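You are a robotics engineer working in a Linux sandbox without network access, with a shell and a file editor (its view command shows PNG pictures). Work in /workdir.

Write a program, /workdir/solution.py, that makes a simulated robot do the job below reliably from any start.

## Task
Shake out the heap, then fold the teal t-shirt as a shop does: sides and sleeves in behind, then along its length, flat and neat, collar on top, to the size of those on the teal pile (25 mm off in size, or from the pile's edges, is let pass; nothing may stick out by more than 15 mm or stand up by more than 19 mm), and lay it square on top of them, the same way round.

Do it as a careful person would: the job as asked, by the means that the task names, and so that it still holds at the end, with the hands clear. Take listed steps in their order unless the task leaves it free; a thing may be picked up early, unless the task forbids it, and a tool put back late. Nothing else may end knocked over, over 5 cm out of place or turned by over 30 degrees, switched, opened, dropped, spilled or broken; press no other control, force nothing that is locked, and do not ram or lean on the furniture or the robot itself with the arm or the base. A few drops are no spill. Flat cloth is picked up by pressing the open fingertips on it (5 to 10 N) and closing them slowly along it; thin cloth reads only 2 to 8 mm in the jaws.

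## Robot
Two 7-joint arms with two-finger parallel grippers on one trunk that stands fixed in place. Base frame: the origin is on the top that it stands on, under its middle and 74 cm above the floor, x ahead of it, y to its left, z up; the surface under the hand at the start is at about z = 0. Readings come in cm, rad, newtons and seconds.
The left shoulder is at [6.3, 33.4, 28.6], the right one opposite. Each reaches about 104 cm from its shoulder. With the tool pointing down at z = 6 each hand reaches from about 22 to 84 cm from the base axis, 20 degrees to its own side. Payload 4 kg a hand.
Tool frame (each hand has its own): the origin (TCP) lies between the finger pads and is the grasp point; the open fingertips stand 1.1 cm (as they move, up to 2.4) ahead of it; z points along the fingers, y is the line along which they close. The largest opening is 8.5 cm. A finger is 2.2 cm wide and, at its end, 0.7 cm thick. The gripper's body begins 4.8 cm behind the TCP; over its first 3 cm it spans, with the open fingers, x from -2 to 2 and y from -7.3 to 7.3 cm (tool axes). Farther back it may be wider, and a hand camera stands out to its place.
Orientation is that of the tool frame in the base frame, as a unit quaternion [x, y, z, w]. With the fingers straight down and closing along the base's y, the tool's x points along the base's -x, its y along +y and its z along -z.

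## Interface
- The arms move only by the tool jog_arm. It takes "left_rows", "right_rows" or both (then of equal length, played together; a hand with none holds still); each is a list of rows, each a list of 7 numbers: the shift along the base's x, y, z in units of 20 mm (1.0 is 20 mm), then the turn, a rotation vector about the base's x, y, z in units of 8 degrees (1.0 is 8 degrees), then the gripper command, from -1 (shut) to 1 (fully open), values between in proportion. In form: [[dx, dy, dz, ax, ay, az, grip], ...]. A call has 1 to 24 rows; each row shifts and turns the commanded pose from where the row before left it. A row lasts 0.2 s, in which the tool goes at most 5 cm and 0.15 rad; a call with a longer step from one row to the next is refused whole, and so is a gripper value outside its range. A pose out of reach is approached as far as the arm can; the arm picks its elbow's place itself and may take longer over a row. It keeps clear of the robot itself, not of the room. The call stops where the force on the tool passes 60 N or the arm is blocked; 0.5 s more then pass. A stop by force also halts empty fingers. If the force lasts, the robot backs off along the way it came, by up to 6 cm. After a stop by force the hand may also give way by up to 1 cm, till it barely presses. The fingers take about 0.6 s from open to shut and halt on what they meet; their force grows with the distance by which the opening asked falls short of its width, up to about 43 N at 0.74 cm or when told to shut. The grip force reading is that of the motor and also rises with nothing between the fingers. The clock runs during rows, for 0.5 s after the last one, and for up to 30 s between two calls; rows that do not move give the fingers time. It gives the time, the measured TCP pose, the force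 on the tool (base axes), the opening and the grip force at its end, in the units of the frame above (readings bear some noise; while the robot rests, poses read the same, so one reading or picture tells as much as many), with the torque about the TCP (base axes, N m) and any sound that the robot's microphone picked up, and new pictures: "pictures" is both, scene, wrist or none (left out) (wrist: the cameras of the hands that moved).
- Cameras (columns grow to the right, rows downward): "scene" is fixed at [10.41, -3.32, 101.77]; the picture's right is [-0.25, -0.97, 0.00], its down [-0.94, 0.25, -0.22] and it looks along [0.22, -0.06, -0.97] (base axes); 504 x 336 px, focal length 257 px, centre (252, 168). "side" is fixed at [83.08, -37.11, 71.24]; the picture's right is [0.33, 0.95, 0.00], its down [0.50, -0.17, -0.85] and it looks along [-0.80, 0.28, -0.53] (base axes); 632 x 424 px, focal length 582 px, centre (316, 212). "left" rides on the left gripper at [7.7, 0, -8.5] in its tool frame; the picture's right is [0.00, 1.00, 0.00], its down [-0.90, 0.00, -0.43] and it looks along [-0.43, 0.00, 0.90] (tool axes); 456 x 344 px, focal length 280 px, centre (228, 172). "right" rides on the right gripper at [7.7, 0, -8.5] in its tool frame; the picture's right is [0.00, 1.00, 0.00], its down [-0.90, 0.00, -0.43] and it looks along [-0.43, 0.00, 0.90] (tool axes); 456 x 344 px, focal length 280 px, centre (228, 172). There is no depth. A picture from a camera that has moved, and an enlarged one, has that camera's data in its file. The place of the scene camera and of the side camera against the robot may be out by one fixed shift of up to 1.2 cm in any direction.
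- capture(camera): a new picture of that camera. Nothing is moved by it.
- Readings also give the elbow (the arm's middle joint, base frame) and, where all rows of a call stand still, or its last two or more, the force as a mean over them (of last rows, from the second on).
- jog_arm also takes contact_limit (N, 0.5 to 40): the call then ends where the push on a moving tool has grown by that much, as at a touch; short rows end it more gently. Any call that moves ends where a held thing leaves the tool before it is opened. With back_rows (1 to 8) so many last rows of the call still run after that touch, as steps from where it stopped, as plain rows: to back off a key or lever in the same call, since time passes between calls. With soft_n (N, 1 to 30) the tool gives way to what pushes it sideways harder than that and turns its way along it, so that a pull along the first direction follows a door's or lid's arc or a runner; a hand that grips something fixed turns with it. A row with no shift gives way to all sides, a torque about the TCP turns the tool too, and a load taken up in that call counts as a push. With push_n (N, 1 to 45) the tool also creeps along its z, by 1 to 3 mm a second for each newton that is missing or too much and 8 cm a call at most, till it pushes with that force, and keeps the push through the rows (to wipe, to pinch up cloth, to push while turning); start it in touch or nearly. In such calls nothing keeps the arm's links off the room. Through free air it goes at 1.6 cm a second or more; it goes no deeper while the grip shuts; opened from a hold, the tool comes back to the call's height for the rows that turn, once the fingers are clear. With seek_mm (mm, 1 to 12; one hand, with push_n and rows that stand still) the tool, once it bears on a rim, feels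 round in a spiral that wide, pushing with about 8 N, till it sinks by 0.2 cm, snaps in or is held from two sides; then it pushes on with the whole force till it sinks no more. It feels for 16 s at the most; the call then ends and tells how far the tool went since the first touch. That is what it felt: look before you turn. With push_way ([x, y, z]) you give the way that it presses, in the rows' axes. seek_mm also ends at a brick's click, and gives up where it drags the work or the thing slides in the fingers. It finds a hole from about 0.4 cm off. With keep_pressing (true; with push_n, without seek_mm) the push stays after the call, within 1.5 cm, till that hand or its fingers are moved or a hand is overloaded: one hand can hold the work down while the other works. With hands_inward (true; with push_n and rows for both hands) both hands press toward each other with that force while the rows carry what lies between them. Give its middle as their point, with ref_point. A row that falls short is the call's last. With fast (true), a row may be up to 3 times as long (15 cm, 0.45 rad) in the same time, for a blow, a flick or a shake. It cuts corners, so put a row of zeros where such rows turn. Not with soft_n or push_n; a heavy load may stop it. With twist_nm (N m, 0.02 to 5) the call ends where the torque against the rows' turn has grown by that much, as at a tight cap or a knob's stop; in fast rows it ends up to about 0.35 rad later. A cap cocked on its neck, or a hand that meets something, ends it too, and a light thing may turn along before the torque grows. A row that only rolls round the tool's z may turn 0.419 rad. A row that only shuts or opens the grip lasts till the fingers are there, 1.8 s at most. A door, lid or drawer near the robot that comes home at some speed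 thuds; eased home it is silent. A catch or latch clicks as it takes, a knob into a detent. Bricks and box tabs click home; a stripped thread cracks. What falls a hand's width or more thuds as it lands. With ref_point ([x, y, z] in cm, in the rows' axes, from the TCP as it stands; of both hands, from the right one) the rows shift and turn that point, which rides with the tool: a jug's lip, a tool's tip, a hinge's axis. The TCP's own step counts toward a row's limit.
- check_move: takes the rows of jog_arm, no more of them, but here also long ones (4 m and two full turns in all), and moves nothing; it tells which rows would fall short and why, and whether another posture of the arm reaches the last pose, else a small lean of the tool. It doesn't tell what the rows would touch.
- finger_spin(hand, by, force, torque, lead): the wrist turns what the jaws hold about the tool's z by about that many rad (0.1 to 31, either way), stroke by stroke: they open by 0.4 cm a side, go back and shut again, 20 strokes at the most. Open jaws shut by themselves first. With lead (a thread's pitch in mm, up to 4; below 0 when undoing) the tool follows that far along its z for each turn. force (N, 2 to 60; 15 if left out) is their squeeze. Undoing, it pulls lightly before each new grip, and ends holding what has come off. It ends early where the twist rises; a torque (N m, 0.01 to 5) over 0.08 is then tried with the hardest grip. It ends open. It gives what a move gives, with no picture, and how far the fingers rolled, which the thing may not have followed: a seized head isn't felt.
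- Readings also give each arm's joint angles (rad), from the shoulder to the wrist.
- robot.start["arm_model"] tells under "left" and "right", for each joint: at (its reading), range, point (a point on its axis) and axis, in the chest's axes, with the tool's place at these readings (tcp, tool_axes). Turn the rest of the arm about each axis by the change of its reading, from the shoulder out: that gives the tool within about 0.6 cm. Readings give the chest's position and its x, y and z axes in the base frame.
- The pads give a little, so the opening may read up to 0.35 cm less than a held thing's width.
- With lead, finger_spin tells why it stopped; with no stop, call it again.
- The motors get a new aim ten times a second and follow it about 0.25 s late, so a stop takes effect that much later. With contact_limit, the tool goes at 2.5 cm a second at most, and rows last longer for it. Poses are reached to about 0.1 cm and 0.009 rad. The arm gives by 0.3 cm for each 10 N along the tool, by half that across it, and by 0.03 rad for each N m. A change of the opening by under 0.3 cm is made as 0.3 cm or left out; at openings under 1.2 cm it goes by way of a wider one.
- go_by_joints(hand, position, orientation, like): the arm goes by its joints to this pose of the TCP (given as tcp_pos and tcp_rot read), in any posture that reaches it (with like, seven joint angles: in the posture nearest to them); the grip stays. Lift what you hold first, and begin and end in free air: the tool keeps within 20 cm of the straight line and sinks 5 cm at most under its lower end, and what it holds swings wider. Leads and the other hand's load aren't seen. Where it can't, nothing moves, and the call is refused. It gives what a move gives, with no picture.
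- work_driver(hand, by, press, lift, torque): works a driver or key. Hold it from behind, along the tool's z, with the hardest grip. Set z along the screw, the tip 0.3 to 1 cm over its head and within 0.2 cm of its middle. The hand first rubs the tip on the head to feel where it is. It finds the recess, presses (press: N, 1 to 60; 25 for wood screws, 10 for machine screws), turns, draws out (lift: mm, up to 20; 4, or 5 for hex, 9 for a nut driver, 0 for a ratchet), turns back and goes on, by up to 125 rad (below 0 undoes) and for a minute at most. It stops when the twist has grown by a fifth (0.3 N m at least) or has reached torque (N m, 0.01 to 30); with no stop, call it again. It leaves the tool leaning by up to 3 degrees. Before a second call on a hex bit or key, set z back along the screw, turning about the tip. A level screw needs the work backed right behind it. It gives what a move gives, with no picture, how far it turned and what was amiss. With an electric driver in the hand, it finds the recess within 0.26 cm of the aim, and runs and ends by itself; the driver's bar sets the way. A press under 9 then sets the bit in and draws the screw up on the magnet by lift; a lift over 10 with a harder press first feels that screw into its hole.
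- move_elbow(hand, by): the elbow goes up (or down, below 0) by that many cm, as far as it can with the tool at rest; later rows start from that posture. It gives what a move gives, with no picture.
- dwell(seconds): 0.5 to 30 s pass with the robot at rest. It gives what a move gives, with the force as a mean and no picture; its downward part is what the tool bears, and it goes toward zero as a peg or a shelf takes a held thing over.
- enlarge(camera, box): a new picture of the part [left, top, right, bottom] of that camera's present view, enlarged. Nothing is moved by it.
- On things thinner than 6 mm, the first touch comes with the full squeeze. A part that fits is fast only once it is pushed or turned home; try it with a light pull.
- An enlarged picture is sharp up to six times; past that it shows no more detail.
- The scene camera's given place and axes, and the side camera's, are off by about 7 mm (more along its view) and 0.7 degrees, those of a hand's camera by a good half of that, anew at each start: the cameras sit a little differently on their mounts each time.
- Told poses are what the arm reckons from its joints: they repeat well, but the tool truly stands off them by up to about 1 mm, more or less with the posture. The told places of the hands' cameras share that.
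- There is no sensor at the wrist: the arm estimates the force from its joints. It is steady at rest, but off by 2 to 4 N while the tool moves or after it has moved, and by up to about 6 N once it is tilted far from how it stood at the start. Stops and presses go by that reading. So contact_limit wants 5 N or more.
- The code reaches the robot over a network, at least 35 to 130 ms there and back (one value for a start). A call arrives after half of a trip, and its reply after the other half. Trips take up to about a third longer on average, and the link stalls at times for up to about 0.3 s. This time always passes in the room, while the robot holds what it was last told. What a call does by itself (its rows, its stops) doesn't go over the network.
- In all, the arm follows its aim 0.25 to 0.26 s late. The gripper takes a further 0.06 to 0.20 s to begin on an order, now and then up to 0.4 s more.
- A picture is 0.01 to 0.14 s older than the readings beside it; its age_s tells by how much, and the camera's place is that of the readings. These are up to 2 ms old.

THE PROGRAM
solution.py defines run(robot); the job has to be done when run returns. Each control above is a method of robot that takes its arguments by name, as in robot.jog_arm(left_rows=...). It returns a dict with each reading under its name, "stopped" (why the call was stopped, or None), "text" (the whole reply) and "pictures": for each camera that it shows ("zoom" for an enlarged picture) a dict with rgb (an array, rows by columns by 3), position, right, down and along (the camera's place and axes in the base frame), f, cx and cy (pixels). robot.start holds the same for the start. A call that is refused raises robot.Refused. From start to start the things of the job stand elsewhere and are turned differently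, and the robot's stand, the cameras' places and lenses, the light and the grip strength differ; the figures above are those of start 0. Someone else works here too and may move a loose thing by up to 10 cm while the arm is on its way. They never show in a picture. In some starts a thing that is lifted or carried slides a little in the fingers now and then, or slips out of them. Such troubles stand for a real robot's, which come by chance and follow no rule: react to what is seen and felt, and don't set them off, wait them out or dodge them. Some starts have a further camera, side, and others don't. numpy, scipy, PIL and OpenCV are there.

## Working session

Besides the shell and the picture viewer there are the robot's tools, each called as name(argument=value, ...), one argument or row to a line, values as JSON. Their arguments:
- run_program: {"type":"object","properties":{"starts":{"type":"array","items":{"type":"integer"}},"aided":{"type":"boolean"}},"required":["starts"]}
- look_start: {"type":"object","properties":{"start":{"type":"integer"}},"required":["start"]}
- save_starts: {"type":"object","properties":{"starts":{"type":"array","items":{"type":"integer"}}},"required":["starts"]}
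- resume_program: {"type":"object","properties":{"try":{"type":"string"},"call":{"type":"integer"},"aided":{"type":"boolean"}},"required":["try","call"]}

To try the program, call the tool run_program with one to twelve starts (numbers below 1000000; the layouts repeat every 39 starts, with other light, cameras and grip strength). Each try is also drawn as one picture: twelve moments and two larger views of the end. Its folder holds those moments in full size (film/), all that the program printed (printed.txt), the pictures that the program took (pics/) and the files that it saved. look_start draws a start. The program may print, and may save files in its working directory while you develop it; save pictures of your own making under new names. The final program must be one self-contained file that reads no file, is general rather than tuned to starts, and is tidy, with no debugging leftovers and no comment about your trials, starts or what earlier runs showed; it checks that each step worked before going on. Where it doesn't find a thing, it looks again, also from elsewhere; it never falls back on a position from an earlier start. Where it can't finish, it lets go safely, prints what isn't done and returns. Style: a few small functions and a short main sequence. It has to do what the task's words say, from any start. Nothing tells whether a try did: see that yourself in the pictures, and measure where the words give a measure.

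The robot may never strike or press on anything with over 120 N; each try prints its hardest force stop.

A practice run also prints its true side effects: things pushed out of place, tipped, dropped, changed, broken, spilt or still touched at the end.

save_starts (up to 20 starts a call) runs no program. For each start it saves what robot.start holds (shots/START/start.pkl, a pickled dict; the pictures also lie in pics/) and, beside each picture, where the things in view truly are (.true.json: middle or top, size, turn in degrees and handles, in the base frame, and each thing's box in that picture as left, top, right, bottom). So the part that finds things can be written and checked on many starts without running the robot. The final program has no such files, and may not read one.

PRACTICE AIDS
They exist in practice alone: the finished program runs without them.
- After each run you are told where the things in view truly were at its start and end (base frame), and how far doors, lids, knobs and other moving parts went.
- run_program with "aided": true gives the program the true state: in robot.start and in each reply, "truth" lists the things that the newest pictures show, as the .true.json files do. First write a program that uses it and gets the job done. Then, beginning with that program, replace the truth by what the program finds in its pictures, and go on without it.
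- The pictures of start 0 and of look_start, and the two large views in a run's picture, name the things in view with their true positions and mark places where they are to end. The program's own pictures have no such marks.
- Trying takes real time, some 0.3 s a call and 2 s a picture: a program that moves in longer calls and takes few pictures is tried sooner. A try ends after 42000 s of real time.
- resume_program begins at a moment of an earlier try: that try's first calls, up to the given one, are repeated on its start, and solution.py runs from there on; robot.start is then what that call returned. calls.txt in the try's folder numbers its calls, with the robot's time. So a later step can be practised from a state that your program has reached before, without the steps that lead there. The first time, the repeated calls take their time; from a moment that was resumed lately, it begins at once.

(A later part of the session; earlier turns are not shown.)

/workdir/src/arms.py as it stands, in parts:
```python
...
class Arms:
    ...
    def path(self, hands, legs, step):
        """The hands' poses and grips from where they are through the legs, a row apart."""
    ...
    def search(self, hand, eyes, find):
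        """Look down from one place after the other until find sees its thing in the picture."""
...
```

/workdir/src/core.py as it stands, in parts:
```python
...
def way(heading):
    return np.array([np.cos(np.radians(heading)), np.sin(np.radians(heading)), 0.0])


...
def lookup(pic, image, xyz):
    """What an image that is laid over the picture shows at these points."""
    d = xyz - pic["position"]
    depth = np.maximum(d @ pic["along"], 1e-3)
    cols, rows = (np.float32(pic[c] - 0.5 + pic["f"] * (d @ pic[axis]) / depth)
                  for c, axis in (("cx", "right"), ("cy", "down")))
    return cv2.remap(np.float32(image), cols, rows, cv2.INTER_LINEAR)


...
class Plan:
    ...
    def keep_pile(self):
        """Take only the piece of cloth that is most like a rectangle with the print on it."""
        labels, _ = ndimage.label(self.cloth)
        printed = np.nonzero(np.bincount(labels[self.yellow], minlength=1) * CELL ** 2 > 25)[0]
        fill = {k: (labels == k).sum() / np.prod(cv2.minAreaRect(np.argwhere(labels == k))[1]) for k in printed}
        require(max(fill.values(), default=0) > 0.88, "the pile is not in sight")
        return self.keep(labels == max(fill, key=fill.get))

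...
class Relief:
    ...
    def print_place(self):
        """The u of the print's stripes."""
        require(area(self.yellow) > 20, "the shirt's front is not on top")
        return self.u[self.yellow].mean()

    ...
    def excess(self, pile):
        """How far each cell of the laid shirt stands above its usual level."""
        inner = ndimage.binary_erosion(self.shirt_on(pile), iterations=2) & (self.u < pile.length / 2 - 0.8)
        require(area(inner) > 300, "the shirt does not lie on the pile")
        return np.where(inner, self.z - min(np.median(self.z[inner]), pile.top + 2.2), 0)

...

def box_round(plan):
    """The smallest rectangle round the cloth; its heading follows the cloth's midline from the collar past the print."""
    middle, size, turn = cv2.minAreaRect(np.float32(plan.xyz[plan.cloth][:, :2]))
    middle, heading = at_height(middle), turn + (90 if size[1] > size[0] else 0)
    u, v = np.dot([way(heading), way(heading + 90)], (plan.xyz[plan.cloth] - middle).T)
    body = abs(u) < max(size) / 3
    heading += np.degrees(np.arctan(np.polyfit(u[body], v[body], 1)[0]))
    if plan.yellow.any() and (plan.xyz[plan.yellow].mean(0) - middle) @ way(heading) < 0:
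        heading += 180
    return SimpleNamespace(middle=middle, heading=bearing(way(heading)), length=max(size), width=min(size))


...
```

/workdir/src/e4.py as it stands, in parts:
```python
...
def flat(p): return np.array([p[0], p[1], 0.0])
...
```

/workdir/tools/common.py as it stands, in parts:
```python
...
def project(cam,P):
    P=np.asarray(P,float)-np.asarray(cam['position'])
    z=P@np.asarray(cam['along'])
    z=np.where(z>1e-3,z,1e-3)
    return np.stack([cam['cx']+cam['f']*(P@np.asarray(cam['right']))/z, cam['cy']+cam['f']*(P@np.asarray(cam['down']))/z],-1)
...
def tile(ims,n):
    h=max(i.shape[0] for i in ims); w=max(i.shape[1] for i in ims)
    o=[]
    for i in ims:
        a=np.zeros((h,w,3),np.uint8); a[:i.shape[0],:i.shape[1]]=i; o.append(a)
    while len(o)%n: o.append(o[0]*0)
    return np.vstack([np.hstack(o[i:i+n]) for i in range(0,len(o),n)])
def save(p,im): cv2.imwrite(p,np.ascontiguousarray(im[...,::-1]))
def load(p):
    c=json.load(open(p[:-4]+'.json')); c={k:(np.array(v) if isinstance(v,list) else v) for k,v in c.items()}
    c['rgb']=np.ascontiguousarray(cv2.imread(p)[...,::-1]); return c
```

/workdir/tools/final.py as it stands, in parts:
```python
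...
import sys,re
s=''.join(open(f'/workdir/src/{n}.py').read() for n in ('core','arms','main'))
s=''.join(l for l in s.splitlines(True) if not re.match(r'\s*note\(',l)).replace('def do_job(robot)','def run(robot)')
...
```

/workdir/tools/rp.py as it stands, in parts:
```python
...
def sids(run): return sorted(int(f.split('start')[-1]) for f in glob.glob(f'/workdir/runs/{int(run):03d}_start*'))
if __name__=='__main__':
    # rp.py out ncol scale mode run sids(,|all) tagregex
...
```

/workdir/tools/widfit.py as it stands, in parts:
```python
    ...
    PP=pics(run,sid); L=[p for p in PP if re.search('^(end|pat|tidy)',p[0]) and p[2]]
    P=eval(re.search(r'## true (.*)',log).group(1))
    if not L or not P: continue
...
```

View /workdir/view/a.png

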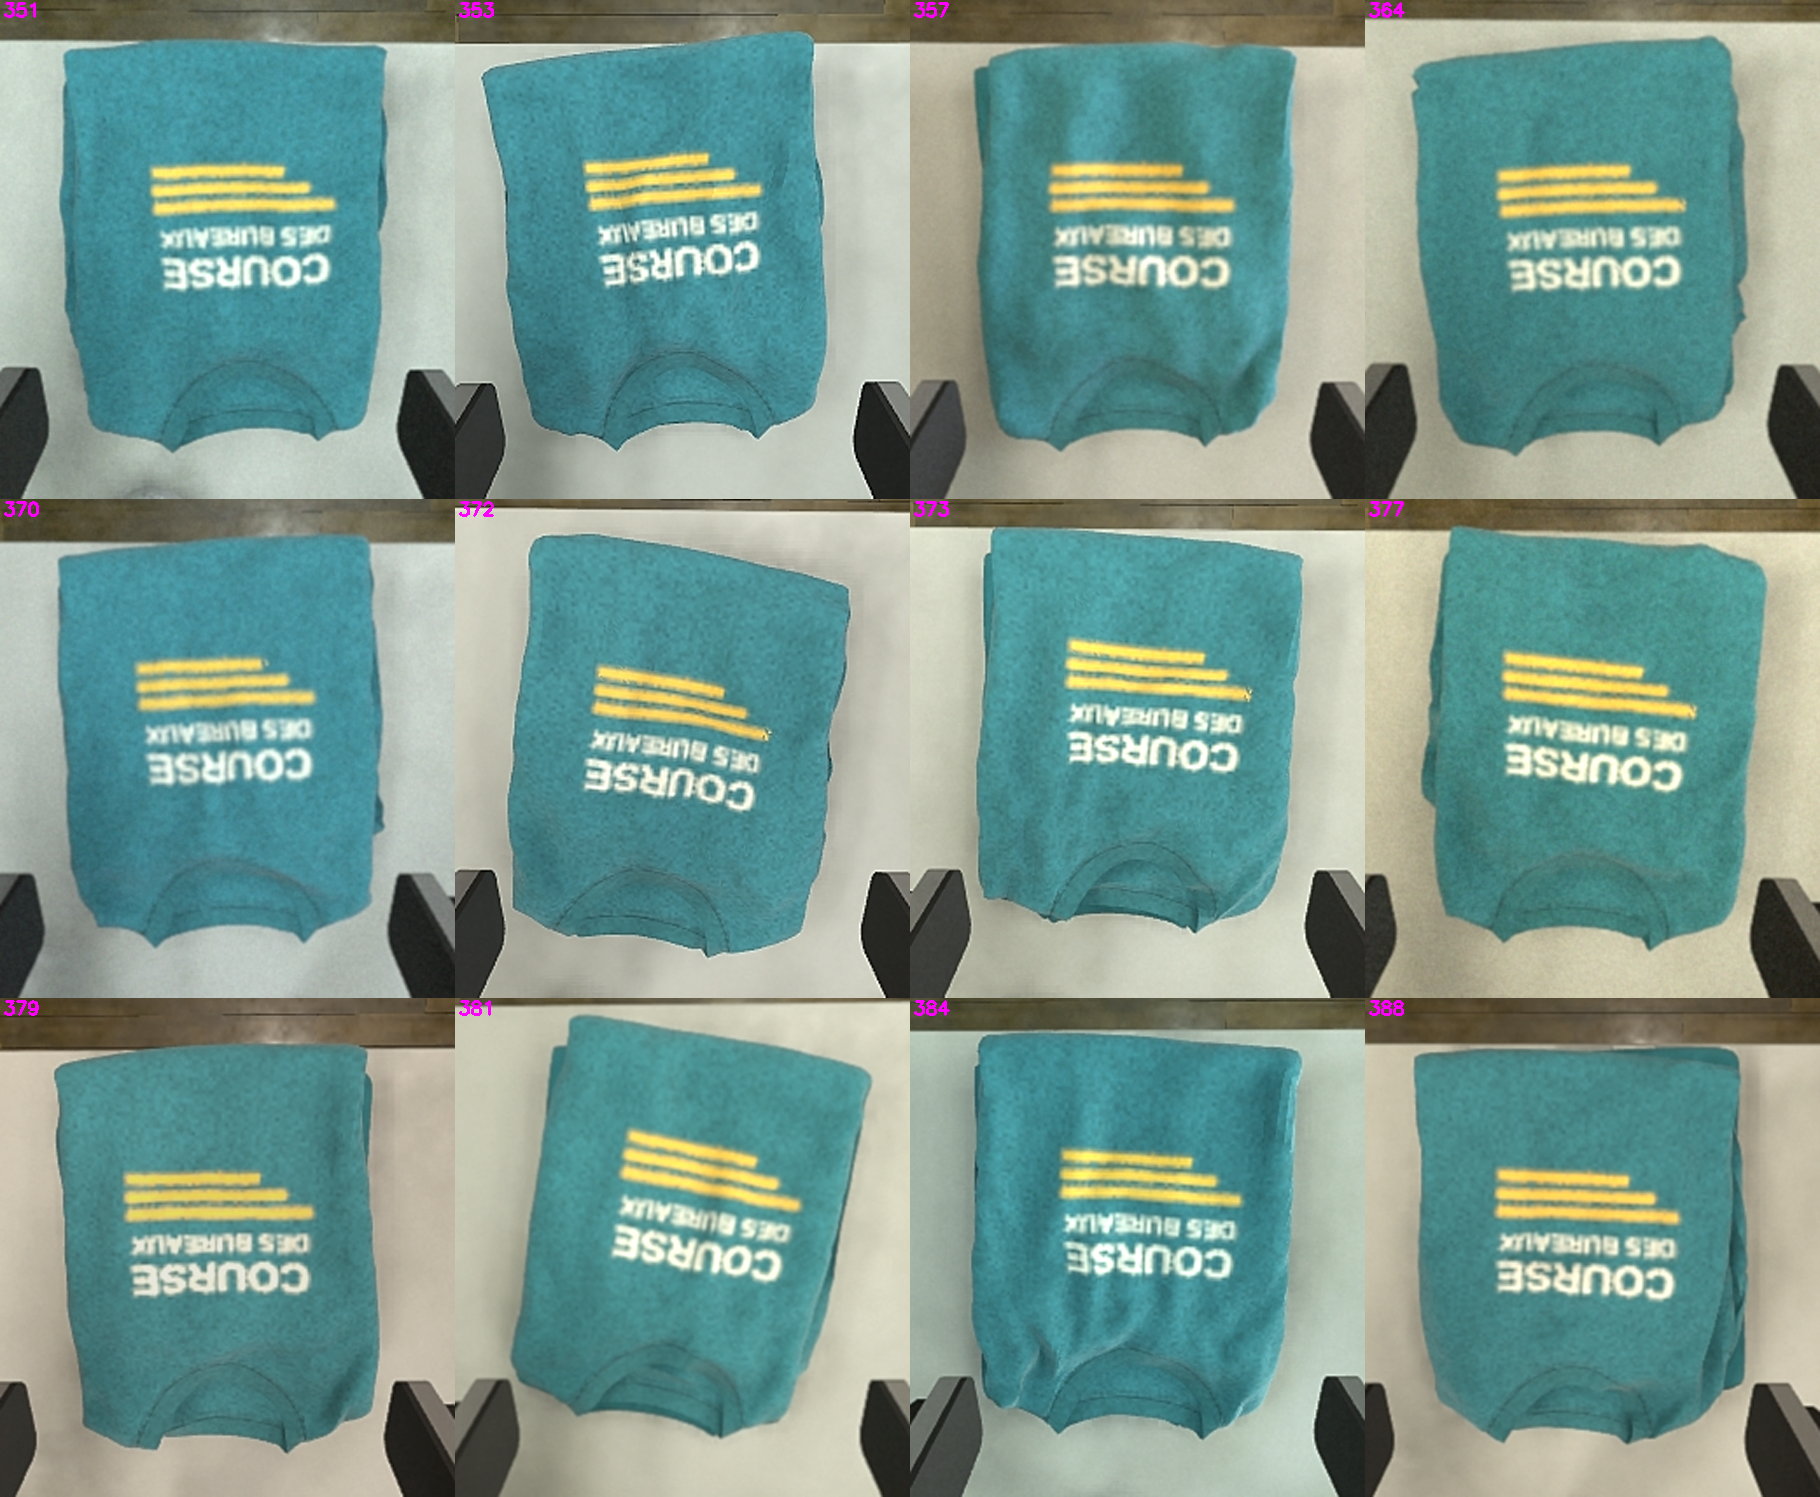

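```bash
cd /workdir; cat > tools/judge.py <<'E'
"""judge.py RUN: log-free measures of every survey + ortho of the end against the true pile box (red) and the 2.5 band (yellow)"""
import sys,os,pickle; sys.path.insert(0,os.path.dirname(__file__))
from rp import *
from multiprocessing import Pool
G={}; exec(''.join(open(f'/workdir/src/{n}.py').read() for n in ('core','arms','main')),G); way=G['way']; M=[]
G['note']=lambda tag,**k:M.append(k)
def true_pile(sid):
    for f in glob.glob('/workdir/runs/02[2-9]_start*/log.txt'):
        if int(f.split('start')[-1].split('/')[0])%39==sid%39:
            P=eval(re.search(r'## true (.*)',open(f).read()).group(1))
            if P: c,yaw=max(P,key=lambda p:p[0][2]); return np.array(c),(yaw+180)%180-90
    for f in glob.glob(f'/workdir/shots/{sid%39}/pics/*.true.json'):
        for t in json.load(open(f))['things']:
            if t['name'].startswith('folded') and t['centre'][2]>2: return np.array(t['centre']),(t['yaw']+180)%180-90
def one(a):
    run,sid=a; c,h=true_pile(sid)
    files=sorted(glob.glob(f'/workdir/runs/{int(run):03d}_start{sid}/pics/*_left.png'),key=lambda f:int(os.path.basename(f).split('_')[0]))
    C=[load(f) for f in files]; k=max(i for i,p in enumerate(C) if abs(p['position'][2]-58)<1.5 and np.hypot(*(p['position'][:2]-c[:2]))<5)
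    pile=G['box_round'](G['Plan'](C[k],3.1).keep_pile()); pile.top=3.8; base=G['Relief'](C[k+1:k+3],pile); pile.print=base.print_place()
    dz=np.median(base.z[(abs(base.u)<10)&(abs(base.v)<10)])-3.85
    out=[f"{sid} pile err u {(pile.middle-c)@way(h):.1f} v {(pile.middle-c)@way(h+90):.1f} h {pile.heading-h:.1f} size {pile.length:.1f} {pile.width:.1f} stereo bias {dz:.1f}"]; seq=[]
    for i in range(k+3,len(C),2):
        rel=G['Relief'](C[i:i+2],pile); G['faults'](rel,pile); ex=rel.excess(pile)
        out.append('    '+' '.join(f'{a[:6]}={b:.1f}' for a,b in M[-1].items())+f' top={rel.z.flat[ex.argmax()]-dz:.1f} printv={rel.v[rel.yellow].mean()-base.v[base.yellow].mean():.1f}')
    def orth(cam,z,res):
        U,V=np.meshgrid(np.arange(23,-23,-res),np.arange(19,-19,-res),indexing='ij')
        X=np.r_[pile.middle[:2],z]-0.27*way(h)-0.19*way(h+90)+U[...,None]*way(h)+V[...,None]*way(h+90); uv=project(cam,X).astype(np.float32)-0.5
        im=cv2.remap(cam['rgb'],uv[...,0],uv[...,1],cv2.INTER_CUBIC).astype(float); im=np.uint8(np.clip(im*150/np.median(im[(abs(U)<10)&(abs(V)<10)][:,1]),0,255))
        for du,dv,col in ((18.6,14.3,(255,0,0)),(21.1,16.8,(255,140,0)),(16.1,11.8,(255,255,0))):
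            for s in (1,-1): im[int((23-s*du)/res),::3]=col; im[::3,int((19-s*dv)/res)]=col
        cv2.putText(im,f'{sid}',(3,16),0,0.6,(255,0,255),2); return im
    return '\n'.join(out),orth(C[-2],4.6,0.085),[orth(p,4.6,0.16) for p in C[k+3::2]],(sid,pile,C[k:])
if __name__=='__main__':
    R=Pool(2).map(one,[(sys.argv[1],s) for s in sids(sys.argv[1])])
    for r in R: print(r[0])
    save('/workdir/view/a.png',tile([r[1] for r in R],4)); pickle.dump(R,open(f'/workdir/old/judge{int(sys.argv[1])}.pkl','wb'))
E
python tools/judge.py 27
```

```text
351 pile err u 0.3 v 0.6 h -0.6 size 35.4 28.5 stereo bias -0.4
    collar=-0.2 fold=1.2 length=1.3 left_s=1.5 right_=1.6 width=2.7 outlin=1.4 height=2.3 top=8.4 printv=-1.4
    collar=-0.2 fold=0.9 length=1.0 left_s=1.5 right_=1.3 width=1.8 outlin=1.5 height=1.4 top=7.6 printv=-1.4
    collar=-0.2 fold=1.2 length=1.3 left_s=0.3 right_=1.6 width=1.5 outlin=1.5 height=1.9 top=7.9 printv=-1.2
    collar=-0.2 fold=0.9 length=1.0 left_s=1.5 right_=1.3 width=1.5 outlin=1.7 height=1.5 top=7.7 printv=-1.4
    collar=-0.2 fold=0.9 length=1.0 left_s=0.3 right_=0.4 width=0.0 outlin=0.9 height=1.5 top=7.7 printv=-1.3
    collar=-0.2 fold=0.9 length=1.0 left_s=0.3 right_=1.3 width=0.6 outlin=0.8 height=1.3 top=7.4 printv=-1.6
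353 pile err u 0.4 v 0.0 h 0.0 size 35.6 28.5 stereo bias -0.5
    collar=1.1 fold=2.0 length=0.8 left_s=1.5 right_=1.3 width=2.4 outlin=0.8 height=2.2 top=8.4 printv=-1.4
    collar=1.0 fold=0.8 length=-0.3 left_s=1.5 right_=2.5 width=3.3 outlin=1.2 height=1.9 top=8.2 printv=-1.8
    collar=1.1 fold=0.8 length=-0.4 left_s=2.1 right_=-2.0 width=-0.3 outlin=0.7 height=2.4 top=8.6 printv=0.2
    collar=1.1 fold=1.4 length=0.2 left_s=2.4 right_=-1.1 width=0.9 outlin=0.6 height=1.3 top=7.5 printv=0.2
    collar=1.1 fold=1.1 length=-0.1 left_s=0.9 right_=-0.8 width=-0.6 outlin=0.8 height=2.7 top=8.9 printv=-0.0
    collar=1.0 fold=0.8 length=-0.3 left_s=1.5 right_=-1.1 width=0.0 outlin=0.6 height=1.5 top=7.8 printv=-0.0
    collar=1.0 fold=0.8 length=-0.3 left_s=1.5 right_=-1.1 width=0.0 outlin=0.7 height=1.7 top=8.0 printv=-0.1
    collar=1.0 fold=0.8 length=-0.3 left_s=1.8 right_=-0.8 width=0.0 outlin=1.0 height=1.4 top=7.7 printv=-0.2
357 pile err u -0.2 v -0.0 h -0.4 size 35.1 27.9 stereo bias -0.4
    collar=0.2 fold=1.1 length=0.8 left_s=-0.7 right_=0.6 width=-0.6 outlin=0.9 height=2.4 top=8.4 printv=-0.7
    collar=-0.3 fold=0.8 length=0.9 left_s=-0.1 right_=1.2 width=0.6 outlin=0.9 height=1.7 top=7.8 printv=-1.5
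    collar=-0.1 fold=0.8 length=0.8 left_s=-0.4 right_=0.0 width=-0.6 outlin=0.8 height=1.7 top=7.8 printv=-1.2
    collar=-0.1 fold=0.8 length=0.7 left_s=-0.1 right_=1.2 width=0.6 outlin=0.8 height=1.1 top=7.2 printv=-1.4
    collar=-0.1 fold=0.8 length=0.8 left_s=-0.4 right_=1.2 width=0.3 outlin=0.9 height=1.3 top=7.3 printv=-1.3
    collar=0.0 fold=1.1 length=0.9 left_s=-0.1 right_=1.2 width=0.6 outlin=0.7 height=1.1 top=6.8 printv=-1.3
364 pile err u 0.9 v 0.4 h -1.1 size 35.3 28.3 stereo bias -0.5
    collar=0.2 fold=0.1 length=-0.2 left_s=0.4 right_=2.6 width=2.0 outlin=1.2 height=2.6 top=8.9 printv=-1.6
    collar=0.1 fold=0.4 length=0.2 left_s=1.0 right_=2.6 width=2.0 outlin=1.2 height=1.8 top=8.1 printv=-1.6
    collar=0.0 fold=0.4 length=0.2 left_s=-0.2 right_=2.3 width=1.4 outlin=1.7 height=2.2 top=8.4 printv=-1.5
    collar=0.0 fold=0.4 length=0.2 left_s=0.4 right_=2.0 width=1.1 outlin=1.3 height=1.2 top=7.5 printv=-1.5
    collar=0.1 fold=0.4 length=0.2 left_s=0.4 right_=2.3 width=1.7 outlin=1.4 height=2.2 top=8.4 printv=-1.6
    collar=0.0 fold=0.4 length=0.3 left_s=0.4 right_=2.0 width=1.7 outlin=1.4 height=1.3 top=7.5 printv=-1.5
    collar=0.1 fold=0.1 length=-0.1 left_s=1.0 right_=1.4 width=0.5 outlin=1.0 height=1.5 top=7.8 printv=-1.1
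    collar=0.1 fold=0.4 length=0.2 left_s=1.3 right_=1.1 width=0.8 outlin=1.1 height=1.3 top=7.5 printv=-1.0
370 pile err u 0.9 v 0.4 h 0.3 size 35.2 28.4 stereo bias -0.4
    collar=0.9 fold=1.3 length=0.3 left_s=1.2 right_=2.8 width=3.1 outlin=1.4 height=2.4 top=8.4 printv=-0.6
    collar=0.8 fold=1.0 length=0.1 left_s=1.2 right_=2.8 width=3.1 outlin=1.6 height=1.4 top=7.5 printv=-1.0
    collar=0.8 fold=1.0 length=0.1 left_s=0.0 right_=1.9 width=1.3 outlin=1.7 height=2.3 top=8.3 printv=-0.8
    collar=0.7 fold=1.3 length=0.5 left_s=0.9 right_=2.2 width=2.5 outlin=1.5 height=1.4 top=7.5 printv=-0.6
    collar=0.7 fold=1.3 length=0.5 left_s=0.6 right_=0.1 width=0.1 outlin=0.7 height=2.5 top=8.6 printv=-0.6
    collar=0.7 fold=1.6 length=0.8 left_s=0.9 right_=0.7 width=1.0 outlin=0.9 height=1.2 top=7.2 printv=-0.7
372 pile err u 0.5 v 0.3 h -0.8 size 35.6 28.7 stereo bias -0.4
    collar=-0.7 fold=0.5 length=1.1 left_s=1.4 right_=3.6 width=3.7 outlin=1.7 height=2.8 top=8.8 printv=-0.2
    collar=-1.0 fold=0.2 length=1.1 left_s=1.1 right_=3.0 width=3.7 outlin=1.2 height=2.1 top=8.2 printv=-0.2
    collar=-0.9 fold=0.5 length=1.3 left_s=-0.1 right_=0.3 width=-0.2 outlin=0.8 height=2.6 top=8.7 printv=-0.2
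    collar=-0.9 fold=0.8 length=1.6 left_s=1.4 right_=2.1 width=2.8 outlin=1.9 height=1.7 top=7.5 printv=-0.1
    collar=-0.9 fold=0.2 length=1.0 left_s=-0.1 right_=0.9 width=0.4 outlin=1.0 height=2.7 top=8.8 printv=-0.2
    collar=-1.1 fold=-0.1 length=0.9 left_s=0.5 right_=1.5 width=1.3 outlin=1.5 height=2.6 top=8.7 printv=-0.2
    collar=-1.0 fold=0.5 length=1.4 left_s=0.2 right_=0.9 width=0.7 outlin=1.1 height=1.7 top=7.8 printv=0.0
    collar=-1.1 fold=0.2 length=1.2 left_s=0.5 right_=0.3 width=0.4 outlin=0.7 height=1.7 top=7.8 printv=-0.0
    collar=-1.1 fold=0.2 length=1.2 left_s=0.5 right_=0.6 width=0.4 outlin=0.8 height=2.2 top=8.2 printv=-0.0
    collar=-1.1 fold=0.5 length=1.5 left_s=0.8 right_=0.3 width=0.1 outlin=0.7 height=1.6 top=7.7 printv=-0.1
373 pile err u 0.8 v -0.3 h 0.0 size 35.1 27.9 stereo bias -0.5
    collar=1.4 fold=-0.1 length=-1.6 left_s=-0.6 right_=2.2 width=0.9 outlin=0.6 height=2.4 top=8.6 printv=-3.0
    collar=1.2 fold=0.2 length=-1.1 left_s=-0.3 right_=3.4 width=2.7 outlin=0.6 height=1.1 top=7.4 printv=-2.9
    collar=1.9 fold=2.0 length=-0.0 left_s=1.5 right_=0.1 width=0.6 outlin=0.9 height=2.4 top=8.6 printv=-2.4
    collar=1.8 fold=2.0 length=0.0 left_s=1.8 right_=0.4 width=1.2 outlin=0.9 height=1.1 top=7.0 printv=-2.4
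    collar=1.8 fold=2.0 length=0.0 left_s=2.1 right_=0.4 width=1.5 outlin=1.0 height=1.6 top=7.7 printv=-2.4
    collar=1.8 fold=1.7 length=-0.2 left_s=1.2 right_=0.1 width=0.3 outlin=0.5 height=1.1 top=7.2 printv=-2.3
377 pile err u 0.4 v 0.6 h -0.3 size 35.1 28.5 stereo bias -0.9
    collar=0.2 fold=2.0 length=1.6 left_s=2.4 right_=0.6 width=1.5 outlin=1.7 height=2.8 top=9.3 printv=-0.3
    collar=0.1 fold=1.4 length=1.2 left_s=2.1 right_=0.6 width=1.8 outlin=1.6 height=1.8 top=8.3 printv=-0.5
    collar=0.2 fold=2.0 length=1.7 left_s=1.5 right_=0.3 width=1.2 outlin=1.5 height=1.9 top=8.5 printv=-0.6
    collar=0.3 fold=2.0 length=1.5 left_s=1.8 right_=0.6 width=1.8 outlin=1.6 height=1.2 top=7.8 printv=-0.5
    collar=0.4 fold=2.0 length=1.5 left_s=1.2 right_=0.3 width=0.6 outlin=1.4 height=2.0 top=8.6 printv=-0.4
    collar=0.3 fold=2.0 length=1.5 left_s=1.8 right_=0.6 width=1.8 outlin=1.8 height=1.3 top=7.8 printv=-0.4
    collar=0.4 fold=2.0 length=1.5 left_s=1.5 right_=0.3 width=1.2 outlin=1.5 height=1.7 top=8.2 printv=-0.4
    collar=0.3 fold=2.0 length=1.5 left_s=2.1 right_=0.3 width=1.5 outlin=1.9 height=1.5 top=8.1 printv=-0.6
379 pile err u 0.5 v 0.7 h 0.4 size 35.4 28.2 stereo bias -0.4
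    collar=-0.4 fold=-0.0 length=0.3 left_s=-0.2 right_=0.2 width=-0.6 outlin=0.8 height=2.9 top=9.0 printv=-0.0
    collar=-0.5 fold=0.6 length=1.0 left_s=-0.2 right_=0.5 width=-0.6 outlin=0.7 height=1.7 top=7.8 printv=0.0
    collar=-0.6 fold=0.6 length=1.1 left_s=-0.2 right_=-0.7 width=-1.2 outlin=0.5 height=1.7 top=7.8 printv=-0.1
    collar=-0.5 fold=0.6 length=1.0 left_s=-0.2 right_=-0.1 width=-0.6 outlin=0.7 height=1.6 top=7.8 printv=0.1
    collar=-0.5 fold=0.6 length=1.0 left_s=-0.2 right_=0.2 width=-0.6 outlin=0.6 height=1.7 top=7.8 printv=0.1
    collar=-0.5 fold=0.6 length=1.0 left_s=-0.2 right_=-0.1 width=-0.6 outlin=0.7 height=1.8 top=7.9 printv=0.2
    collar=-0.5 fold=0.6 length=1.0 left_s=0.1 right_=-0.1 width=-0.3 outlin=0.6 height=1.5 top=7.7 printv=0.1
381 pile err u 0.9 v -0.5 h 0.5 size 35.1 28.1 stereo bias -0.5
    collar=1.8 fold=0.7 length=-1.2 left_s=-0.7 right_=1.8 width=0.1 outlin=1.2 height=2.5 top=8.8 printv=-2.1
    collar=1.6 fold=0.7 length=-1.0 left_s=-1.0 right_=2.1 width=0.4 outlin=1.3 height=1.4 top=7.7 printv=-2.3
    collar=1.6 fold=0.4 length=-1.3 left_s=-0.7 right_=0.9 width=-0.2 outlin=1.1 height=2.0 top=8.2 printv=-2.2
    collar=1.7 fold=1.0 length=-0.8 left_s=-1.0 right_=1.5 width=0.1 outlin=1.0 height=1.3 top=7.5 printv=-2.3
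    collar=1.9 fold=1.6 length=-0.4 left_s=0.2 right_=0.3 width=-0.5 outlin=1.3 height=1.2 top=7.5 printv=-1.7
    collar=1.9 fold=1.3 length=-0.7 left_s=0.5 right_=0.3 width=-0.5 outlin=1.0 height=0.9 top=7.2 printv=-1.7
384 pile err u 0.8 v -0.2 h -0.1 size 35.1 28.2 stereo bias -0.6
    collar=0.6 fold=1.4 length=0.6 left_s=0.1 right_=2.3 width=1.8 outlin=0.6 height=2.7 top=9.1 printv=-2.3
    collar=0.8 fold=1.4 length=0.5 left_s=0.1 right_=2.3 width=1.8 outlin=0.8 height=1.4 top=7.7 printv=-2.6
    collar=0.8 fold=1.4 length=0.5 left_s=-0.2 right_=2.6 width=1.2 outlin=1.1 height=1.9 top=8.2 printv=-2.7
    collar=0.7 fold=1.4 length=0.5 left_s=-0.2 right_=3.2 width=2.7 outlin=1.1 height=1.1 top=7.3 printv=-3.0
    collar=1.0 fold=1.4 length=0.2 left_s=1.9 right_=0.5 width=1.5 outlin=1.0 height=1.8 top=8.2 printv=-1.7
    collar=1.0 fold=1.7 length=0.6 left_s=2.2 right_=1.4 width=3.0 outlin=0.8 height=1.0 top=7.2 printv=-1.9
    collar=0.9 fold=1.4 length=0.3 left_s=0.4 right_=0.5 width=0.6 outlin=0.4 height=1.4 top=7.8 printv=-2.1
    collar=1.0 fold=1.7 length=0.6 left_s=0.7 right_=0.5 width=0.9 outlin=0.6 height=1.1 top=7.3 printv=-2.0
388 pile err u 0.1 v 1.4 h -0.3 size 35.1 28.2 stereo bias -0.0
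    collar=-1.3 fold=-0.4 length=0.7 left_s=2.2 right_=-0.1 width=1.5 outlin=0.7 height=2.9 top=8.6 printv=1.0
    collar=-1.7 fold=-1.0 length=0.6 left_s=2.5 right_=0.2 width=2.1 outlin=0.7 height=1.3 top=7.0 printv=0.9
    collar=-1.0 fold=-1.0 length=-0.2 left_s=1.0 right_=0.5 width=1.2 outlin=0.6 height=2.2 top=8.0 printv=0.6
    collar=-1.1 fold=-1.0 length=-0.1 left_s=1.6 right_=1.1 width=2.1 outlin=0.4 height=1.1 top=6.9 printv=0.5
    collar=-0.9 fold=-1.0 length=-0.2 left_s=1.3 right_=0.2 width=1.2 outlin=0.6 height=1.7 top=7.5 printv=0.6
    collar=-1.0 fold=-0.7 length=0.2 left_s=1.3 right_=0.5 width=1.5 outlin=0.6 height=1.1 top=6.8 printv=0.3
```

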